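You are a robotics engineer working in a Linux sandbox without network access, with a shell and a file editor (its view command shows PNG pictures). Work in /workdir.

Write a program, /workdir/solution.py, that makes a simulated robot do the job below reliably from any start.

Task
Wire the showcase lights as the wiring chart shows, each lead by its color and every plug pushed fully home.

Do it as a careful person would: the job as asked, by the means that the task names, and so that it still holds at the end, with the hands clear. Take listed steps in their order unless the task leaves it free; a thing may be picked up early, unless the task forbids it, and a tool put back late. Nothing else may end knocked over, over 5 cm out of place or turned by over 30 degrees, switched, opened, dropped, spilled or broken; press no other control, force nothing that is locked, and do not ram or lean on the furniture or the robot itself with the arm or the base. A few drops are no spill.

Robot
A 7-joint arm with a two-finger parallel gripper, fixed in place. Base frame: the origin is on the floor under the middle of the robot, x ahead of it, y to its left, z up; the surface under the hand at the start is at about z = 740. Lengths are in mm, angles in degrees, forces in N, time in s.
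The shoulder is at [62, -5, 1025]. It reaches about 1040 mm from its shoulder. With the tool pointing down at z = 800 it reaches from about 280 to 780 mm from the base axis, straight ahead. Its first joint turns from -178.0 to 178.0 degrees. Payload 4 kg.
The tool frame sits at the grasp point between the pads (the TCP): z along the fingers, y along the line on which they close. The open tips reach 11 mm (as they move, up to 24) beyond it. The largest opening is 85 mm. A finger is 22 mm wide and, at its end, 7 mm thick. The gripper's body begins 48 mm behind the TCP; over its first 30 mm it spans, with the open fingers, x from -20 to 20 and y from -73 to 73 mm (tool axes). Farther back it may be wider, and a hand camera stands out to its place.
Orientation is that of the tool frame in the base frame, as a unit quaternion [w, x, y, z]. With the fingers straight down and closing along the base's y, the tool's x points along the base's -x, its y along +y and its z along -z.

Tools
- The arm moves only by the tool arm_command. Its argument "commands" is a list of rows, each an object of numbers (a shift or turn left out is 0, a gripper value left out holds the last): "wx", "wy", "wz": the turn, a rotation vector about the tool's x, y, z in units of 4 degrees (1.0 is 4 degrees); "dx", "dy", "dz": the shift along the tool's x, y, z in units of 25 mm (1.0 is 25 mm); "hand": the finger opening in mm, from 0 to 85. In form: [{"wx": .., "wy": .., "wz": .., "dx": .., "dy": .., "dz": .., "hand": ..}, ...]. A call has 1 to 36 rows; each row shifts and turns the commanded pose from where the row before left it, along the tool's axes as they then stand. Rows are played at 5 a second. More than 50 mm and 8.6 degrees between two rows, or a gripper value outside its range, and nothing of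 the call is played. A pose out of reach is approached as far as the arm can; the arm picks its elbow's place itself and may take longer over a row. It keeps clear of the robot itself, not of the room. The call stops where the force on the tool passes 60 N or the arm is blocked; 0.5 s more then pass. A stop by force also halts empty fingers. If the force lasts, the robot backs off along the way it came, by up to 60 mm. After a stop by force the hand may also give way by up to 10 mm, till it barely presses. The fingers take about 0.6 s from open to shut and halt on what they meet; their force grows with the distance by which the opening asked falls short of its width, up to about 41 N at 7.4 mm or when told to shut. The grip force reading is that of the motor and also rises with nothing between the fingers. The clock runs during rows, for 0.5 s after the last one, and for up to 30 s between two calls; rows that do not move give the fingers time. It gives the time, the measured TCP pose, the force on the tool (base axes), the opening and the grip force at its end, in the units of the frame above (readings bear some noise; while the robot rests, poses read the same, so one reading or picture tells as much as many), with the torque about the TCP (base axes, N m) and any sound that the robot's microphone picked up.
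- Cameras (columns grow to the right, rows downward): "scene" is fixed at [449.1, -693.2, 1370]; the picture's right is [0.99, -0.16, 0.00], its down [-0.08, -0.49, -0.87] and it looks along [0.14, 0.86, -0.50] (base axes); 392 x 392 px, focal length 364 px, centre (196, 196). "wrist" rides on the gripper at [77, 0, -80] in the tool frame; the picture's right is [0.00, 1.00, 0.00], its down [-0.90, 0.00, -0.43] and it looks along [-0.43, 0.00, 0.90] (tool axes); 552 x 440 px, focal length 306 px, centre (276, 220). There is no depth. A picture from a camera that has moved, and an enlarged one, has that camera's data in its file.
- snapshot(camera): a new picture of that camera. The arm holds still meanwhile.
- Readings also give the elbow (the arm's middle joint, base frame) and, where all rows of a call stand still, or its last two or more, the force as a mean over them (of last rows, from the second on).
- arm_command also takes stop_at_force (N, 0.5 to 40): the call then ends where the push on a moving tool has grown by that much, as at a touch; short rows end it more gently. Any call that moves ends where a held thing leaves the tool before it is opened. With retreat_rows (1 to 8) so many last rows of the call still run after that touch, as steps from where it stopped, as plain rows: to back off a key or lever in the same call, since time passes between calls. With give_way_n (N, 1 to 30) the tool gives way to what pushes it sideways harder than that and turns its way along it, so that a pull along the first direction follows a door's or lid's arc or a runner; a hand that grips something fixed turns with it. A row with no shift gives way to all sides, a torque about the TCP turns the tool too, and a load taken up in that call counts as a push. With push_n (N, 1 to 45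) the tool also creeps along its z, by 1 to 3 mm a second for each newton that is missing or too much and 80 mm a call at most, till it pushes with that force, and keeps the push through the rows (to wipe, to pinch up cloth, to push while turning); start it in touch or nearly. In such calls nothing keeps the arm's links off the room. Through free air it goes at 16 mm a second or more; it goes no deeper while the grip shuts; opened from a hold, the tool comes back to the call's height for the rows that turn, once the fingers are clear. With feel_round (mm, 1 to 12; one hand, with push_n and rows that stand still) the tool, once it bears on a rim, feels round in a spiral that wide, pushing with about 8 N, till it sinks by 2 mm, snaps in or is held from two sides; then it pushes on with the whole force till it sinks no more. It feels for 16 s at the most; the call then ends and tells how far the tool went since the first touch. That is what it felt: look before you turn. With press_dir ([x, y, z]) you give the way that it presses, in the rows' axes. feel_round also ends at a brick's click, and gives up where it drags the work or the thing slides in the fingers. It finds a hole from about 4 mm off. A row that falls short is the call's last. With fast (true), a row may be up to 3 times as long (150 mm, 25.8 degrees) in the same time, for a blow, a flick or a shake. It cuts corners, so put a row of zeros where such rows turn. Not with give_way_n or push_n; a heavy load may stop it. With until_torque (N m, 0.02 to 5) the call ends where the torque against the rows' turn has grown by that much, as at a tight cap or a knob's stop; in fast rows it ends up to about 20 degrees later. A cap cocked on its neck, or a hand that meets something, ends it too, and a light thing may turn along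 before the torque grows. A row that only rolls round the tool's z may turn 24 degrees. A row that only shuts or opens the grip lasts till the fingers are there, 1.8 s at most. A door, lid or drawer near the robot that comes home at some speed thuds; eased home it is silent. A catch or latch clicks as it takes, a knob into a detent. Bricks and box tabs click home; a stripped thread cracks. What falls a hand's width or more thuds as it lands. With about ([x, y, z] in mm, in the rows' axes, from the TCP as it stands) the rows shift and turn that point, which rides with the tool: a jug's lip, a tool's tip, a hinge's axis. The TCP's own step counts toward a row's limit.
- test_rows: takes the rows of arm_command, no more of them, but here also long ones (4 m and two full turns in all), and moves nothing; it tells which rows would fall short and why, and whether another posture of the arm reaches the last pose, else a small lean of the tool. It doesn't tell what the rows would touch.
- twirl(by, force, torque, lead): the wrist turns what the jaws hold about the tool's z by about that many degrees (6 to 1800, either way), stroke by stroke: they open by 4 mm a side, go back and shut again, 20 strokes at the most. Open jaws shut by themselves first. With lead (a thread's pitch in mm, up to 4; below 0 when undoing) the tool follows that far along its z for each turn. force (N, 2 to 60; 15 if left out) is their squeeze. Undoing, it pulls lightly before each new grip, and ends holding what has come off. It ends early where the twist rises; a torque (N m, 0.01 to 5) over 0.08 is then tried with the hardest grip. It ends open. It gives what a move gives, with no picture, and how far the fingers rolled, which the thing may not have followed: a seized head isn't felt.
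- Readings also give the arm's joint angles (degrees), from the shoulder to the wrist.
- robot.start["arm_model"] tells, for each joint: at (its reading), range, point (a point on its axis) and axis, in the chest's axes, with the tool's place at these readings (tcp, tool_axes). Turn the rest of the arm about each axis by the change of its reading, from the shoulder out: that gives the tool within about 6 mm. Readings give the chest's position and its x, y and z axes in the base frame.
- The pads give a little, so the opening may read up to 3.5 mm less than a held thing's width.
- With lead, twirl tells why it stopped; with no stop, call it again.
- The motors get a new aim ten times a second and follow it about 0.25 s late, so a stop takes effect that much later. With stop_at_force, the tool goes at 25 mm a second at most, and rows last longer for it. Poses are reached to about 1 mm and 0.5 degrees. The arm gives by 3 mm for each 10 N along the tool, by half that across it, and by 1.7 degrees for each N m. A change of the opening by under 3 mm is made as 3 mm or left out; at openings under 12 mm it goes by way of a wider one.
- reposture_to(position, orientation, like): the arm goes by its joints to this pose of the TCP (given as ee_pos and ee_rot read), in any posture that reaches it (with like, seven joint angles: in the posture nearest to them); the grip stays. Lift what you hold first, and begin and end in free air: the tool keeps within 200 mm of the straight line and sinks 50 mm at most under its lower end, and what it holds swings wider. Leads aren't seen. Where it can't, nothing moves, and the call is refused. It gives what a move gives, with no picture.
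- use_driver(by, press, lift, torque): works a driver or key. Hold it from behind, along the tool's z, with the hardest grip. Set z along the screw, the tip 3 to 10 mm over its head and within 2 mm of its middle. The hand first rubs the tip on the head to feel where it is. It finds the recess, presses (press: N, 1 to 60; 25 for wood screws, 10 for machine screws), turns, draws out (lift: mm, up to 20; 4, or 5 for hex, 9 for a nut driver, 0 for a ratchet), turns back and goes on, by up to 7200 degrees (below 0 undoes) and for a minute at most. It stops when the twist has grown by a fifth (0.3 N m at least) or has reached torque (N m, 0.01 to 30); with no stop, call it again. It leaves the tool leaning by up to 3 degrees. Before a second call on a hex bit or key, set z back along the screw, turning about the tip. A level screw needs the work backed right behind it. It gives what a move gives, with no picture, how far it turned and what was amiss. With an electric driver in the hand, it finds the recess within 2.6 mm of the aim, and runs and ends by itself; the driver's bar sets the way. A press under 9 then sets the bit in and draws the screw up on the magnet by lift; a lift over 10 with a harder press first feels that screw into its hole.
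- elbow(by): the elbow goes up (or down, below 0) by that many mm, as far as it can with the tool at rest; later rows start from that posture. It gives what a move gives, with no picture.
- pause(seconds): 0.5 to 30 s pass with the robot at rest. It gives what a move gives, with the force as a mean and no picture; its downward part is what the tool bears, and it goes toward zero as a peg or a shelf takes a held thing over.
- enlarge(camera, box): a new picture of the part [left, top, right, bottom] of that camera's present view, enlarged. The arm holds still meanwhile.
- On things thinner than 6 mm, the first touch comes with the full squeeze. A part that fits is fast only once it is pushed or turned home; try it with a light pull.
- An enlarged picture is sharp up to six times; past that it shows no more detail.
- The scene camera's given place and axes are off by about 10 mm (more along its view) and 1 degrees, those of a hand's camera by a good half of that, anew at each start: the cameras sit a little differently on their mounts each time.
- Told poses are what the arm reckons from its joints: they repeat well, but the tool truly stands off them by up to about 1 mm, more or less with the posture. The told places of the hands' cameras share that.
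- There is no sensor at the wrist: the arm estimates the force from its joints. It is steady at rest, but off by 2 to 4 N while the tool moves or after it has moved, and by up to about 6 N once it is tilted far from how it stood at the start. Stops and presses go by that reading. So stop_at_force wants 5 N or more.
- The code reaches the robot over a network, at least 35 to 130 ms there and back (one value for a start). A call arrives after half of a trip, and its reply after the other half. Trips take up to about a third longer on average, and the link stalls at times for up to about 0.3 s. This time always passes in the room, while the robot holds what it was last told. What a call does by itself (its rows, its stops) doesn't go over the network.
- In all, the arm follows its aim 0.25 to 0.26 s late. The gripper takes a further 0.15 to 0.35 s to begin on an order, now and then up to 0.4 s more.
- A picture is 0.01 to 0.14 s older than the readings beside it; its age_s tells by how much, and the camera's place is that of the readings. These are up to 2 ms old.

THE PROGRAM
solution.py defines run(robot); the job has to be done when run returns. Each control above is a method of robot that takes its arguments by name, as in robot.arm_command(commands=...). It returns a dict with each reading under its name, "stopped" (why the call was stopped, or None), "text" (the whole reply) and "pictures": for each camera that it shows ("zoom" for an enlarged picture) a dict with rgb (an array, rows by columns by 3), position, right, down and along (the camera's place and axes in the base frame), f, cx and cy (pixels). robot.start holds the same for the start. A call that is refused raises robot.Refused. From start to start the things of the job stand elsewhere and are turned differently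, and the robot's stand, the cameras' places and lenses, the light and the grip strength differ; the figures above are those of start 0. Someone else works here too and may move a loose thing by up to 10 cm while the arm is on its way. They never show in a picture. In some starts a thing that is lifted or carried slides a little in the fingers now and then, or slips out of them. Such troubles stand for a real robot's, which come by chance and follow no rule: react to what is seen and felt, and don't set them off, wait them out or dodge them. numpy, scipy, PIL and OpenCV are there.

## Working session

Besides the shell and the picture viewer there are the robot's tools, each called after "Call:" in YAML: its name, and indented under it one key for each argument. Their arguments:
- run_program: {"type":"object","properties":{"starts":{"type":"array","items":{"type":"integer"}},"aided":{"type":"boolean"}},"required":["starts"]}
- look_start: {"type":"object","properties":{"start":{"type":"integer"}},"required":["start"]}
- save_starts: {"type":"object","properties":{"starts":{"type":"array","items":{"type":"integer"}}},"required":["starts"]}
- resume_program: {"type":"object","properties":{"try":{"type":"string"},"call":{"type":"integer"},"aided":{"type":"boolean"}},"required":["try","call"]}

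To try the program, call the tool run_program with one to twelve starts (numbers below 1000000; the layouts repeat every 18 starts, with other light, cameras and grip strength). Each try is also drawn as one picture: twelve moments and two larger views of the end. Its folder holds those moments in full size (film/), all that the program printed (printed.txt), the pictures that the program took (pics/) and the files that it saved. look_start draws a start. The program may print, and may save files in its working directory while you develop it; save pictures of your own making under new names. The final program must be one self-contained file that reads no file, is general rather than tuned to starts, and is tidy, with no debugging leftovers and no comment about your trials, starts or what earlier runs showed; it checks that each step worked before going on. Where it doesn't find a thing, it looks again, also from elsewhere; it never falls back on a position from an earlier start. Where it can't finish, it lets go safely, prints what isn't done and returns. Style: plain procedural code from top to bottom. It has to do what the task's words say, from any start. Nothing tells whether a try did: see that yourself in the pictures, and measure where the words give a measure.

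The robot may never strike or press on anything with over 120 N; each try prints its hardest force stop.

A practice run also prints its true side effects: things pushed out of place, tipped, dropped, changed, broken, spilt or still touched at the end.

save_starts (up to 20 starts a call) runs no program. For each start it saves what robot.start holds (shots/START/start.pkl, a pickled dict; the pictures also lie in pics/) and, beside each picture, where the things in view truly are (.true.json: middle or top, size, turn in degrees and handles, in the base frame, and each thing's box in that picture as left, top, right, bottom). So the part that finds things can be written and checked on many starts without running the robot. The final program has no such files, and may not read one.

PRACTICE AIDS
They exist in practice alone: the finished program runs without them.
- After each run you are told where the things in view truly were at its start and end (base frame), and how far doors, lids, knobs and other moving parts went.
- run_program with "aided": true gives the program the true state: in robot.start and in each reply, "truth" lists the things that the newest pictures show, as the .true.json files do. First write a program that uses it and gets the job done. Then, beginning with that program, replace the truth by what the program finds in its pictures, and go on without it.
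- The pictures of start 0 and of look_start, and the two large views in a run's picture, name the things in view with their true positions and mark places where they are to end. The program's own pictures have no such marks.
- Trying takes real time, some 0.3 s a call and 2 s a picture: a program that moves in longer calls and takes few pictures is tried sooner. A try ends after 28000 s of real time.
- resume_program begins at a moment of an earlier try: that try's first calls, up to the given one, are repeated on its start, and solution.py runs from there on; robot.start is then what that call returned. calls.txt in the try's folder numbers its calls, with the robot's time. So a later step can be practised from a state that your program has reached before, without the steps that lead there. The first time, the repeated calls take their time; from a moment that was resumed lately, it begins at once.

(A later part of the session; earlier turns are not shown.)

Call:
run_program:
  starts: [6012,6013,6014,6015,6016,6017,6018,6019,6020,6021,6022,6023]

```text
start 6012: the program ran to its end; ended at 391 s after 202 calls; force stops 0; side effects: none; picture: runs/035_start6012/film.png
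truly, at the start (base frame, mm): red lead middle [440.0, 119.0, 744.0]; red plug middle [492.0, 209.0, 746.0], turned -48.0 degrees; red plug middle [535.0, 162.0, 746.0], turned -48.0 degrees; blue lead middle [527.0, 86.0, 744.0]; blue plug middle [593.0, 166.0, 746.0], turned -57.0 degrees; blue plug middle [627.0, 112.0, 746.0], turned -57.0 degrees; yellow lead middle [576.0, -85.0, 744.0]; yellow plug middle [658.0, -21.0, 746.0], turned -70.0 degrees; yellow plug middle [680.0, -82.0, 746.0], turned -70.0 degrees; green lead middle [691.0, -80.0, 744.0]; green plug middle [713.0, 22.0, 746.0], turned -30.0 degrees; green plug middle [769.0, -11.0, 746.0], turned -30.0 degrees; sensor lead middle [331.0, 250.0, 743.0]; black plug middle [465.0, 277.0, 746.0], turned -39.0 degrees; wiring chart middle [804.0, 325.0, 873.0], turned -55.0 degrees
truly, at the end (base frame, mm): red lead middle [423.0, 257.0, 758.0]; red plug middle [451.0, 366.0, 771.0], turned -45.0 degrees; red plug middle [529.0, 288.0, 771.0], turned -45.0 degrees; blue lead middle [568.0, 112.0, 757.0]; blue plug middle [599.0, 217.0, 771.0], turned -45.0 degrees; blue plug middle [673.0, 144.0, 771.0], turned -45.0 degrees; yellow lead middle [716.0, -20.0, 756.0]; yellow plug middle [704.0, 112.0, 771.0], turned -43.0 degrees; yellow plug middle [843.0, -26.0, 771.0], turned -45.0 degrees; green lead middle [782.0, -77.0, 757.0]; green plug middle [766.0, 51.0, 771.0], turned -45.0 degrees; green plug middle [918.0, -101.0, 771.0], turned -45.0 degrees; sensor lead middle [394.0, 248.0, 750.0]; black plug middle [566.0, 254.0, 771.0], turned -45.0 degrees; wiring chart middle [804.0, 325.0, 873.0], turned -55.0 degrees
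All leads are plugged in.

start 6013: the program ran to its end; ended at 413 s after 215 calls; force stops 0; side effects: none; picture: runs/035_start6013/film.png
truly, at the start (base frame, mm): red lead middle [415.0, 179.0, 744.0]; red plug middle [491.0, 251.0, 746.0], turned -65.0 degrees; red plug middle [519.0, 193.0, 746.0], turned -65.0 degrees; blue lead middle [527.0, 68.0, 744.0]; blue plug middle [558.0, 168.0, 746.0], turned -35.0 degrees; blue plug middle [610.0, 132.0, 746.0], turned -35.0 degrees; yellow lead middle [519.0, -90.0, 743.0]; yellow plug middle [544.0, 11.0, 746.0], turned -32.0 degrees; yellow plug middle [598.0, -23.0, 746.0], turned -32.0 degrees; green lead middle [718.0, -179.0, 744.0]; green plug middle [720.0, -75.0, 746.0], turned -19.0 degrees; green plug middle [780.0, -96.0, 746.0], turned -19.0 degrees; sensor lead middle [276.0, 276.0, 743.0]; black plug middle [402.0, 281.0, 746.0], turned -45.0 degrees
truly, at the end (base frame, mm): red lead middle [389.0, 292.0, 758.0]; red plug middle [416.0, 401.0, 771.0], turned -45.0 degrees; red plug middle [493.0, 324.0, 771.0], turned -45.0 degrees; blue lead middle [532.0, 148.0, 757.0]; blue plug middle [564.0, 253.0, 771.0], turned -45.0 degrees; blue plug middle [638.0, 179.0, 771.0], turned -45.0 degrees; yellow lead middle [678.0, 18.0, 756.0]; yellow plug middle [669.0, 148.0, 771.0], turned -45.0 degrees; yellow plug middle [808.0, 9.0, 771.0], turned -45.0 degrees; green lead middle [749.0, -48.0, 761.0]; green plug middle [731.0, 86.0, 771.0], turned -45.0 degrees; green plug middle [882.0, -65.0, 771.0], turned -45.0 degrees; sensor lead middle [360.0, 283.0, 750.0]; black plug middle [530.0, 290.0, 771.0], turned -45.0 degrees; wiring chart middle [697.0,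 443.0, 873.0], turned -29.0 degrees
All leads are plugged in.

start 6014: the program ran to its end; ended at 434 s after 227 calls; force stops 0; side effects: none; picture: runs/035_start6014/film.png
truly, at the start (base frame, mm): red lead middle [472.0, 250.0, 744.0]; red plug middle [502.0, 352.0, 746.0], turned -33.0 degrees; red plug middle [553.0, 314.0, 746.0], turned -32.0 degrees; blue lead middle [535.0, 202.0, 745.0]; blue plug middle [635.0, 238.0, 746.0], turned -84.0 degrees; blue plug middle [630.0, 196.0, 746.0], turned -71.0 degrees; yellow lead middle [525.0, 14.0, 744.0]; yellow plug middle [581.0, 102.0, 746.0], turned -50.0 degrees; yellow plug middle [622.0, 53.0, 746.0], turned -50.0 degrees; green lead middle [604.0, -94.0, 743.0]; green plug middle [678.0, -21.0, 746.0], turned -63.0 degrees; green plug middle [707.0, -78.0, 746.0], turned -63.0 degrees; sensor lead middle [281.0, 351.0, 743.0]; black plug middle [414.0, 359.0, 746.0], turned -50.0 degrees
truly, at the end (base frame, mm): red lead middle [389.0, 363.0, 758.0]; red plug middle [416.0, 472.0, 771.0], turned -45.0 degrees; red plug middle [493.0, 394.0, 771.0], turned -45.0 degrees; blue lead middle [532.0, 219.0, 757.0]; blue plug middle [564.0, 324.0, 771.0], turned -45.0 degrees; blue plug middle [638.0, 250.0, 771.0], turned -45.0 degrees; yellow lead middle [678.0, 88.0, 756.0]; yellow plug middle [669.0, 219.0, 771.0], turned -45.0 degrees; yellow plug middle [808.0, 79.0, 770.0], turned -45.0 degrees; green lead middle [749.0, 22.0, 760.0]; green plug middle [731.0, 157.0, 771.0], turned -45.0 degrees; sensor lead middle [359.0, 353.0, 750.0]; black plug middle [530.0, 361.0, 771.0], turned -45.0 degrees
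All leads are plugged in.

start 6015: the program ran to its end; ended at 391 s after 202 calls; force stops 0; side effects: none; picture: runs/035_start6015/film.png
truly, at the start (base frame, mm): red lead middle [290.0, 202.0, 744.0]; red plug middle [341.0, 293.0, 746.0], turned -48.0 degrees; red plug middle [385.0, 245.0, 746.0], turned -48.0 degrees; blue lead middle [410.0, 191.0, 744.0]; blue plug middle [438.0, 291.0, 746.0], turned -33.0 degrees; blue plug middle [491.0, 256.0, 746.0], turned -33.0 degrees; yellow lead middle [463.0, 99.0, 744.0]; yellow plug middle [559.0, 141.0, 746.0], turned -84.0 degrees; yellow plug middle [566.0, 78.0, 746.0], turned -84.0 degrees; green lead middle [514.0, -74.0, 743.0]; green plug middle [602.0, -19.0, 746.0], turned -76.0 degrees; green plug middle [618.0, -81.0, 746.0], turned -76.0 degrees; sensor lead middle [207.0, 349.0, 743.0]; black plug middle [336.0, 357.0, 746.0], turned -46.0 degrees
truly, at the end (base frame, mm): red lead middle [318.0, 363.0, 759.0]; red plug middle [345.0, 472.0, 771.0], turned -45.0 degrees; red plug middle [423.0, 394.0, 771.0], turned -45.0 degrees; blue lead middle [462.0, 219.0, 757.0]; blue plug middle [493.0, 324.0, 771.0], turned -45.0 degrees; blue plug middle [567.0, 250.0, 771.0], turned -45.0 degrees; yellow lead middle [607.0, 89.0, 757.0]; yellow plug middle [598.0, 219.0, 771.0], turned -45.0 degrees; yellow plug middle [737.0, 80.0, 771.0], turned -45.0 degrees; green lead middle [678.0, 23.0, 761.0]; green plug middle [660.0, 157.0, 771.0], turned -45.0 degrees; green plug middle [811.0, 5.0, 771.0], turned -45.0 degrees; sensor lead middle [289.0, 353.0, 750.0]; black plug middle [460.0, 361.0, 771.0], turned -45.0 degrees; wiring chart middle [609.0, 536.0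, 873.0], turned -39.0 degrees
All leads are plugged in.

start 6016: the program ran to its end; ended at 485 s after 250 calls; force stops 0; side effects: none; picture: runs/035_start6016/film.png
truly, at the start (base frame, mm): red lead middle [427.0, 204.0, 744.0]; red plug middle [491.0, 286.0, 746.0], turned -56.0 degrees; red plug middle [527.0, 233.0, 746.0], turned -56.0 degrees; blue lead middle [454.0, 69.0, 744.0]; blue plug middle [517.0, 152.0, 746.0], turned -55.0 degrees; blue plug middle [553.0, 100.0, 747.0], turned -55.0 degrees; yellow lead middle [563.0, 87.0, 743.0]; yellow plug middle [613.0, 181.0, 746.0], turned -77.0 degrees; yellow plug middle [627.0, 119.0, 746.0], turned -77.0 degrees; green lead middle [733.0, -176.0, 744.0]; green plug middle [716.0, -74.0, 746.0], turned -8.0 degrees; green plug middle [779.0, -83.0, 746.0], turned -8.0 degrees; sensor lead middle [291.0, 290.0, 743.0]; black plug middle [424.0, 322.0, 746.0], turned -45.0 degrees
truly, at the end (base frame, mm): red lead middle [388.0, 292.0, 758.0]; red plug middle [416.0, 401.0, 771.0], turned -45.0 degrees; red plug middle [493.0, 324.0, 771.0], turned -45.0 degrees; blue lead middle [532.0, 148.0, 757.0]; blue plug middle [564.0, 253.0, 771.0], turned -45.0 degrees; blue plug middle [638.0, 179.0, 771.0], turned -45.0 degrees; yellow lead middle [696.0, 15.0, 757.0]; yellow plug middle [669.0, 148.0, 771.0], turned -45.0 degrees; yellow plug middle [808.0, 9.0, 771.0], turned -45.0 degrees; green lead middle [750.0, -48.0, 759.0]; green plug middle [731.0, 86.0, 771.0], turned -45.0 degrees; green plug middle [882.0, -65.0, 771.0], turned -45.0 degrees; sensor lead middle [359.0, 283.0, 750.0]; black plug middle [530.0, 290.0, 771.0], turned -45.0 degrees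; wiring chart middle [820.0, 398.0, 873.0], turned -39.0 degrees
All leads are plugged in.

start 6017: the program ran to its end; ended at 417 s after 215 calls; force stops 0; side effects: none; picture: runs/035_start6017/film.png
truly, at the start (base frame, mm): red lead middle [341.0, -113.0, 744.0]; red plug middle [445.0, -127.0, 746.0], turned -115.0 degrees; red plug middle [418.0, -185.0, 746.0], turned -115.0 degrees; blue lead middle [307.0, -284.0, 745.0]; blue plug middle [405.0, -247.0, 746.0], turned -87.0 degrees; blue plug middle [408.0, -312.0, 746.0], turned -87.0 degrees; yellow lead middle [338.0, -347.0, 744.0]; yellow plug middle [439.0, -369.0, 746.0], turned -120.0 degrees; yellow plug middle [408.0, -425.0, 746.0], turned -120.0 degrees; green lead middle [322.0, -552.0, 744.0]; green plug middle [401.0, -484.0, 746.0], turned -67.0 degrees; green plug middle [426.0, -544.0, 746.0], turned -67.0 degrees; sensor lead middle [346.0, 56.0, 743.0]; black plug middle [447.0, -3.0, 746.0], turned -82.0 degrees
truly, at the end (base frame, mm): red lead middle [431.0, -19.0, 758.0]; red plug middle [528.0, 40.0, 771.0], turned -90.0 degrees; red plug middle [528.0, -70.0, 771.0], turned -90.0 degrees; blue lead middle [431.0, -222.0, 757.0]; blue plug middle [528.0, -170.0, 771.0], turned -90.0 degrees; blue plug middle [528.0, -274.0, 771.0], turned -90.0 degrees; yellow lead middle [442.0, -417.0, 756.0]; yellow plug middle [528.0, -318.0, 771.0], turned -90.0 degrees; yellow plug middle [528.0, -515.0, 771.0], turned -90.0 degrees; green lead middle [446.0, -514.0, 760.0]; green plug middle [528.0, -406.0, 771.0], turned -90.0 degrees; green plug middle [528.0, -620.0, 771.0], turned -90.0 degrees; sensor lead middle [404.0, -5.0, 750.0];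 black plug middle [530.0, -120.0, 771.0], turned -90.0 degrees; wiring chart middle [759.0, -206.0, 873.0], turned -110.0 degrees
All leads are plugged in.

start 6018: the program ran to its end; ended at 445 s after 227 calls; force stops 0; side effects: none; picture: runs/035_start6018/film.png
truly, at the start (base frame, mm): red lead middle [487.0, 236.0, 743.0]; red plug middle [511.0, 315.0, 746.0], turned -11.0 degrees; red plug middle [574.0, 303.0, 746.0], turned -11.0 degrees; blue lead middle [480.0, 88.0, 744.0]; blue plug middle [487.0, 192.0, 746.0], turned -22.0 degrees; blue plug middle [546.0, 168.0, 746.0], turned -22.0 degrees; yellow lead middle [603.0, 107.0, 744.0]; yellow plug middle [603.0, 211.0, 746.0], turned -17.0 degrees; yellow plug middle [664.0, 192.0, 746.0], turned -17.0 degrees; green lead middle [625.0, -106.0, 744.0]; green plug middle [650.0, -6.0, 746.0], turned -32.0 degrees; green plug middle [704.0, -40.0, 746.0], turned -32.0 degrees; sensor lead middle [283.0, 353.0, 743.0]; black plug middle [415.0, 367.0, 746.0], turned -48.0 degrees
truly, at the end (base frame, mm): red lead middle [373.0, 391.0, 757.0]; red plug middle [416.0, 472.0, 771.0], turned -45.0 degrees; red plug middle [493.0, 394.0, 771.0], turned -45.0 degrees; blue lead middle [533.0, 218.0, 758.0]; blue plug middle [564.0, 324.0, 771.0], turned -45.0 degrees; blue plug middle [638.0, 250.0, 771.0], turned -45.0 degrees; yellow lead middle [678.0, 88.0, 757.0]; yellow plug middle [669.0, 219.0, 771.0], turned -45.0 degrees; yellow plug middle [808.0, 80.0, 771.0], turned -45.0 degrees; green lead middle [748.0, 23.0, 761.0]; green plug middle [731.0, 157.0, 771.0], turned -45.0 degrees; green plug middle [882.0, 5.0, 771.0], turned -45.0 degrees; sensor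 lead middle [361.0, 352.0, 749.0]; black plug middle [530.0, 361.0, 771.0], turned -45.0 degrees; wiring chart middle [702.0, 519.0, 873.0], turned -39.0 degrees
All leads are plugged in.

start 6019: the program ran to its end; ended at 409 s after 206 calls; force stops 0; side effects: none; picture: runs/035_start6019/film.png
truly, at the start (base frame, mm): red lead middle [473.0, 124.0, 744.0]; red plug middle [521.0, 217.0, 746.0], turned -45.0 degrees; red plug middle [566.0, 172.0, 746.0], turned -45.0 degrees; blue lead middle [552.0, 31.0, 744.0]; blue plug middle [609.0, 118.0, 746.0], turned -51.0 degrees; blue plug middle [650.0, 68.0, 746.0], turned -51.0 degrees; yellow lead middle [635.0, 67.0, 744.0]; yellow plug middle [728.0, 115.0, 746.0], turned -81.0 degrees; yellow plug middle [738.0, 52.0, 746.0], turned -81.0 degrees; green lead middle [653.0, -131.0, 743.0]; green plug middle [743.0, -80.0, 746.0], turned -78.0 degrees; green plug middle [756.0, -142.0, 746.0], turned -78.0 degrees; sensor lead middle [360.0, 285.0, 743.0]; black plug middle [499.0, 302.0, 746.0], turned -49.0 degrees; wiring chart middle [785.0, 475.0, 873.0], turned -55.0 degrees
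truly, at the end (base frame, mm): red lead middle [459.0, 292.0, 758.0]; red plug middle [486.0, 401.0, 771.0], turned -45.0 degrees; red plug middle [564.0, 324.0, 771.0], turned -45.0 degrees; blue lead middle [603.0, 148.0, 757.0]; blue plug middle [635.0, 253.0, 771.0], turned -45.0 degrees; blue plug middle [708.0, 179.0, 771.0], turned -45.0 degrees; yellow lead middle [749.0, 17.0, 756.0]; yellow plug middle [740.0, 148.0, 771.0], turned -44.0 degrees; yellow plug middle [879.0, 9.0, 771.0], turned -45.0 degrees; green lead middle [819.0, -48.0, 760.0]; green plug middle [802.0, 86.0, 771.0], turned -45.0 degrees; green plug middle [953.0, -65.0, 771.0], turned -45.0 degrees; sensor lead middle [429.0, 284.0, 750.0]; black plug middle [601.0, 290.0, 771.0], turned -45.0 degrees
All leads are plugged in.

start 6020: the program ran to its end; ended at 401 s after 206 calls; force stops 0; side effects: none; picture: runs/035_start6020/film.png
truly, at the start (base frame, mm): red lead middle [471.0, 109.0, 744.0]; red plug middle [513.0, 205.0, 746.0], turned -42.0 degrees; red plug middle [561.0, 162.0, 746.0], turned -42.0 degrees; blue lead middle [565.0, -11.0, 744.0]; blue plug middle [597.0, 88.0, 746.0], turned -36.0 degrees; blue plug middle [649.0, 51.0, 746.0], turned -36.0 degrees; yellow lead middle [627.0, -77.0, 744.0]; yellow plug middle [696.0, 1.0, 746.0], turned -60.0 degrees; yellow plug middle [728.0, -54.0, 746.0], turned -59.0 degrees; green lead middle [594.0, -186.0, 742.0]; green plug middle [685.0, -137.0, 746.0], turned -79.0 degrees; green plug middle [697.0, -200.0, 746.0], turned -79.0 degrees; sensor lead middle [306.0, 244.0, 743.0]; black plug middle [430.0, 254.0, 746.0], turned -50.0 degrees
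truly, at the end (base frame, mm): red lead middle [425.0, 256.0, 758.0]; red plug middle [451.0, 366.0, 771.0], turned -45.0 degrees; red plug middle [529.0, 288.0, 771.0], turned -45.0 degrees; blue lead middle [568.0, 112.0, 757.0]; blue plug middle [599.0, 218.0, 771.0], turned -45.0 degrees; blue plug middle [673.0, 144.0, 771.0], turned -45.0 degrees; yellow lead middle [714.0, -18.0, 756.0]; yellow plug middle [704.0, 113.0, 771.0], turned -45.0 degrees; yellow plug middle [843.0, -26.0, 771.0], turned -45.0 degrees; green lead middle [784.0, -83.0, 760.0]; green plug middle [766.0, 51.0, 771.0], turned -45.0 degrees; green plug middle [918.0, -101.0, 771.0], turned -45.0 degrees; sensor lead middle [396.0, 247.0, 749.0]; black plug middle [566.0, 254.0, 771.0], turned -45.0 degrees
All leads are plugged in.

start 6021: the program ran to its end; ended at 439 s after 228 calls; force stops 0; side effects: none; picture: runs/035_start6021/film.png
truly, at the start (base frame, mm): red lead middle [286.0, 393.0, 744.0]; red plug middle [216.0, 471.0, 746.0], turned 24.0 degrees; red plug middle [274.0, 497.0, 746.0], turned 24.0 degrees; blue lead middle [301.0, 257.0, 743.0]; blue plug middle [237.0, 340.0, 746.0], turned 20.0 degrees; blue plug middle [297.0, 362.0, 746.0], turned 20.0 degrees; yellow lead middle [400.0, 374.0, 744.0]; yellow plug middle [422.0, 476.0, 746.0], turned -30.0 degrees; yellow plug middle [477.0, 444.0, 746.0], turned -30.0 degrees; green lead middle [589.0, 346.0, 744.0]; green plug middle [624.0, 444.0, 746.0], turned -38.0 degrees; green plug middle [675.0, 405.0, 746.0], turned -38.0 degrees; sensor lead middle [51.0, 362.0, 743.0]; black plug middle [125.0, 479.0, 746.0], turned -5.0 degrees
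truly, at the end (base frame, mm): red lead middle [118.0, 431.0, 758.0]; red plug middle [60.0, 528.0, 771.0], turned 0.0 degrees; red plug middle [170.0, 528.0, 771.0], turned 0.0 degrees; blue lead middle [322.0, 431.0, 757.0]; blue plug middle [270.0, 528.0, 771.0], turned 0.0 degrees; blue plug middle [374.0, 528.0, 771.0], turned 0.0 degrees; yellow lead middle [517.0, 442.0, 757.0]; yellow plug middle [418.0, 528.0, 771.0], turned 0.0 degrees; yellow plug middle [615.0, 527.0, 771.0], turned 0.0 degrees; green lead middle [614.0, 446.0, 758.0]; green plug middle [506.0, 527.0, 771.0], turned 0.0 degrees; green plug middle [720.0, 527.0, 771.0], turned 0.0 degrees; sensor lead middle [104.0, 404.0, 750.0]; black plug middle [220.0, 530.0, 771.0], turned 0.0 degrees; wiring chart middle [298.0, 756.0, 873.0], turned 3.0 degrees
All leads are plugged in.

start 6022: the program ran to its end; ended at 423 s after 215 calls; force stops 0; side effects: none; picture: runs/035_start6022/film.png
truly, at the start (base frame, mm): red lead middle [503.0, 181.0, 744.0]; red plug middle [508.0, 285.0, 746.0], turned -20.0 degrees; red plug middle [568.0, 262.0, 746.0], turned -20.0 degrees; blue lead middle [526.0, 84.0, 744.0]; blue plug middle [568.0, 180.0, 746.0], turned -41.0 degrees; blue plug middle [615.0, 137.0, 746.0], turned -42.0 degrees; yellow lead middle [659.0, 58.0, 744.0]; yellow plug middle [697.0, 155.0, 746.0], turned -39.0 degrees; yellow plug middle [747.0, 114.0, 746.0], turned -39.0 degrees; green lead middle [624.0, -107.0, 743.0]; green plug middle [709.0, -47.0, 746.0], turned -73.0 degrees; green plug middle [728.0, -108.0, 746.0], turned -72.0 degrees; sensor lead middle [330.0, 309.0, 743.0]; black plug middle [468.0, 314.0, 746.0], turned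 -42.0 degrees
truly, at the end (base frame, mm): red lead middle [423.0, 328.0, 758.0]; red plug middle [451.0, 437.0, 771.0], turned -45.0 degrees; red plug middle [529.0, 359.0, 771.0], turned -45.0 degrees; blue lead middle [568.0, 183.0, 757.0]; blue plug middle [599.0, 288.0, 771.0], turned -45.0 degrees; blue plug middle [673.0, 215.0, 771.0], turned -45.0 degrees; yellow lead middle [714.0, 53.0, 756.0]; yellow plug middle [704.0, 184.0, 771.0], turned -45.0 degrees; yellow plug middle [843.0, 44.0, 771.0], turned -45.0 degrees; green lead middle [785.0, -14.0, 759.0]; green plug middle [766.0, 121.0, 770.0], turned -45.0 degrees; green plug middle [918.0, -30.0, 770.0], turned -45.0 degrees; sensor lead middle [394.0, 319.0, 750.0]; black plug middle [566.0, 325.0, 771.0], turned -45.0 degrees; wiring chart middle [769.0, 443.0, 873.0], turned -56.0 degrees
All leads are plugged in.

start 6023: the program ran to its end; ended at 450 s after 237 calls; force stops 0; side effects: none; picture: runs/035_start6023/film.png
truly, at the start (base frame, mm): red lead middle [338.0, 148.0, 744.0]; red plug middle [382.0, 243.0, 746.0], turned -43.0 degrees; red plug middle [429.0, 199.0, 746.0], turned -43.0 degrees; blue lead middle [565.0, 81.0, 743.0]; blue plug middle [561.0, 184.0, 746.0], turned -14.0 degrees; blue plug middle [623.0, 169.0, 746.0], turned -14.0 degrees; yellow lead middle [577.0, -39.0, 744.0]; yellow plug middle [606.0, 61.0, 746.0], turned -34.0 degrees; yellow plug middle [659.0, 26.0, 746.0], turned -34.0 degrees; green lead middle [678.0, -17.0, 743.0]; green plug middle [730.0, 75.0, 746.0], turned -51.0 degrees; green plug middle [770.0, 25.0, 746.0], turned -51.0 degrees; sensor lead middle [254.0, 328.0, 743.0]; black plug middle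 [386.0, 363.0, 746.0], turned -52.0 degrees
truly, at the end (base frame, mm): red lead middle [353.0, 327.0, 758.0]; red plug middle [380.0, 437.0, 771.0], turned -45.0 degrees; red plug middle [458.0, 359.0, 771.0], turned -45.0 degrees; blue lead middle [495.0, 186.0, 757.0]; blue plug middle [529.0, 288.0, 771.0], turned -45.0 degrees; blue plug middle [602.0, 215.0, 771.0], turned -45.0 degrees; yellow lead middle [643.0, 53.0, 757.0]; yellow plug middle [633.0, 184.0, 771.0], turned -45.0 degrees; yellow plug middle [773.0, 44.0, 771.0], turned -45.0 degrees; green lead middle [715.0, -13.0, 757.0]; green plug middle [696.0, 121.0, 771.0], turned -45.0 degrees; green plug middle [847.0, -30.0, 771.0], turned -45.0 degrees; sensor lead middle [324.0, 318.0, 750.0]; black plug middle [495.0, 325.0, 771.0], turned -45.0 degrees; wiring chart middle [758.0, 449.0, 873.0], turned -49.0 degrees
All leads are plugged in.
```

View /workdir/runs/035_start6014/film.png

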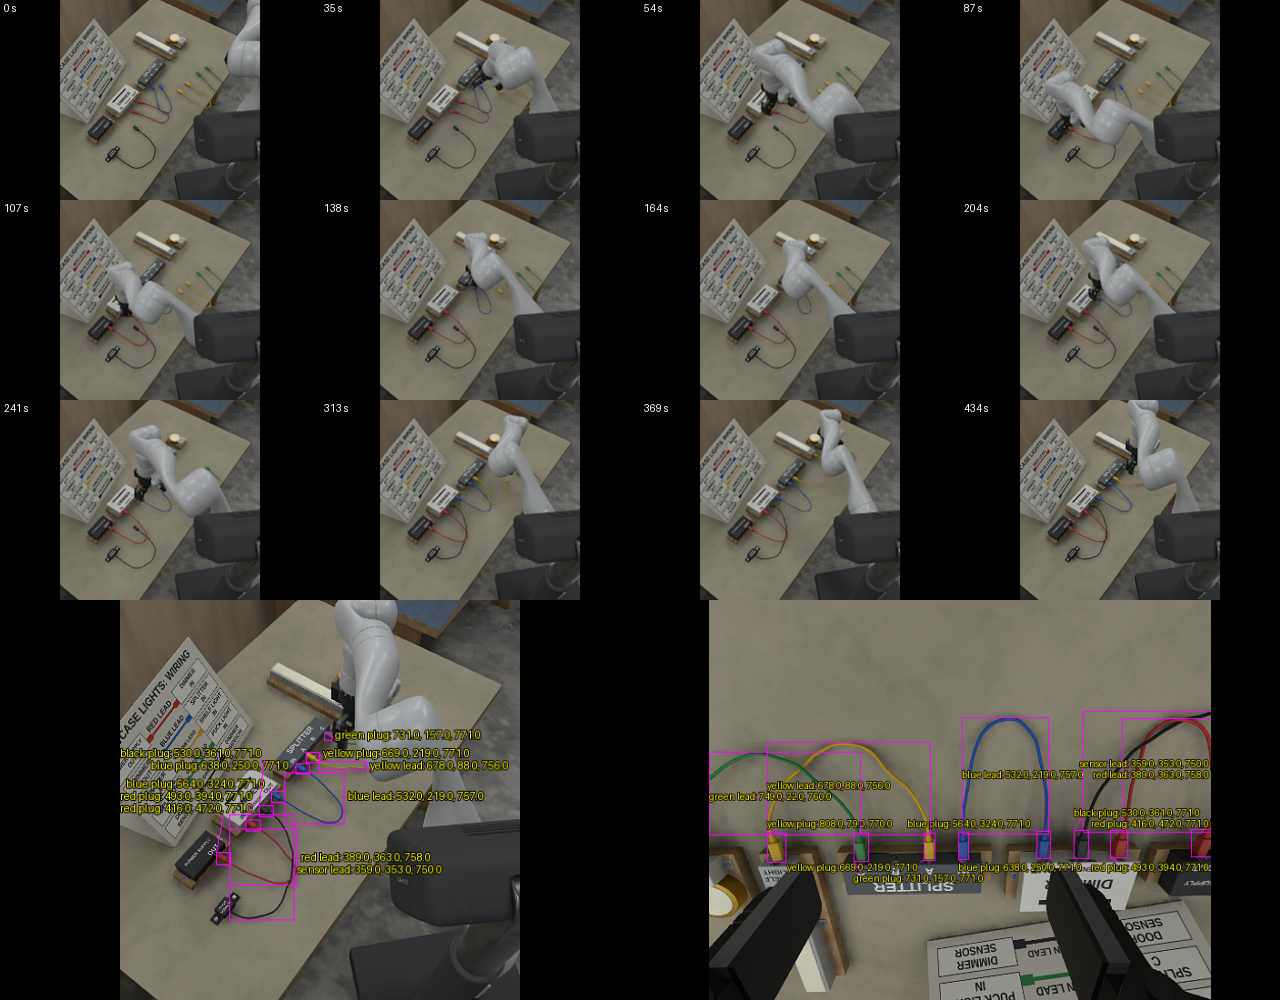

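```bash
cd /workdir; cat dev/pic2.py; python3 dev/pic2.py 035_start6014 207 227
```

```text
import sys,glob,re; sys.path.insert(0,'/workdir/dev')
from util import *
d=sys.argv[1]; a,b=int(sys.argv[2]),int(sys.argv[3])
L=[l.split() for l in open(f'runs/{d}/calls.txt') if re.match(r'\d',l)]
idx=[int(l[0]) for l in L if l[3] in('snapshot','enlarge')]
fs=[f for f in sorted(glob.glob(f'/workdir/runs/{d}/pics/*.png'),key=lambda f:int(f.split('/')[-1].split('_')[0])) if '/000_' not in f]
assert len(fs)==len(idx),(len(fs),len(idx))
ims=[]
for i,f in zip(idx,fs):
    if a<=i<=b:
        p=load(f); im=np.ascontiguousarray(p['rgb'][:300]); cv2.putText(im,f"{i} {f.split('/')[-1]}",(5,15),0,.5,(255,255,255),1); ims.append(cv2.resize(im,(440,240)))
sheet(ims,4,'/workdir/view/a.png'); print(len(ims))
11
```

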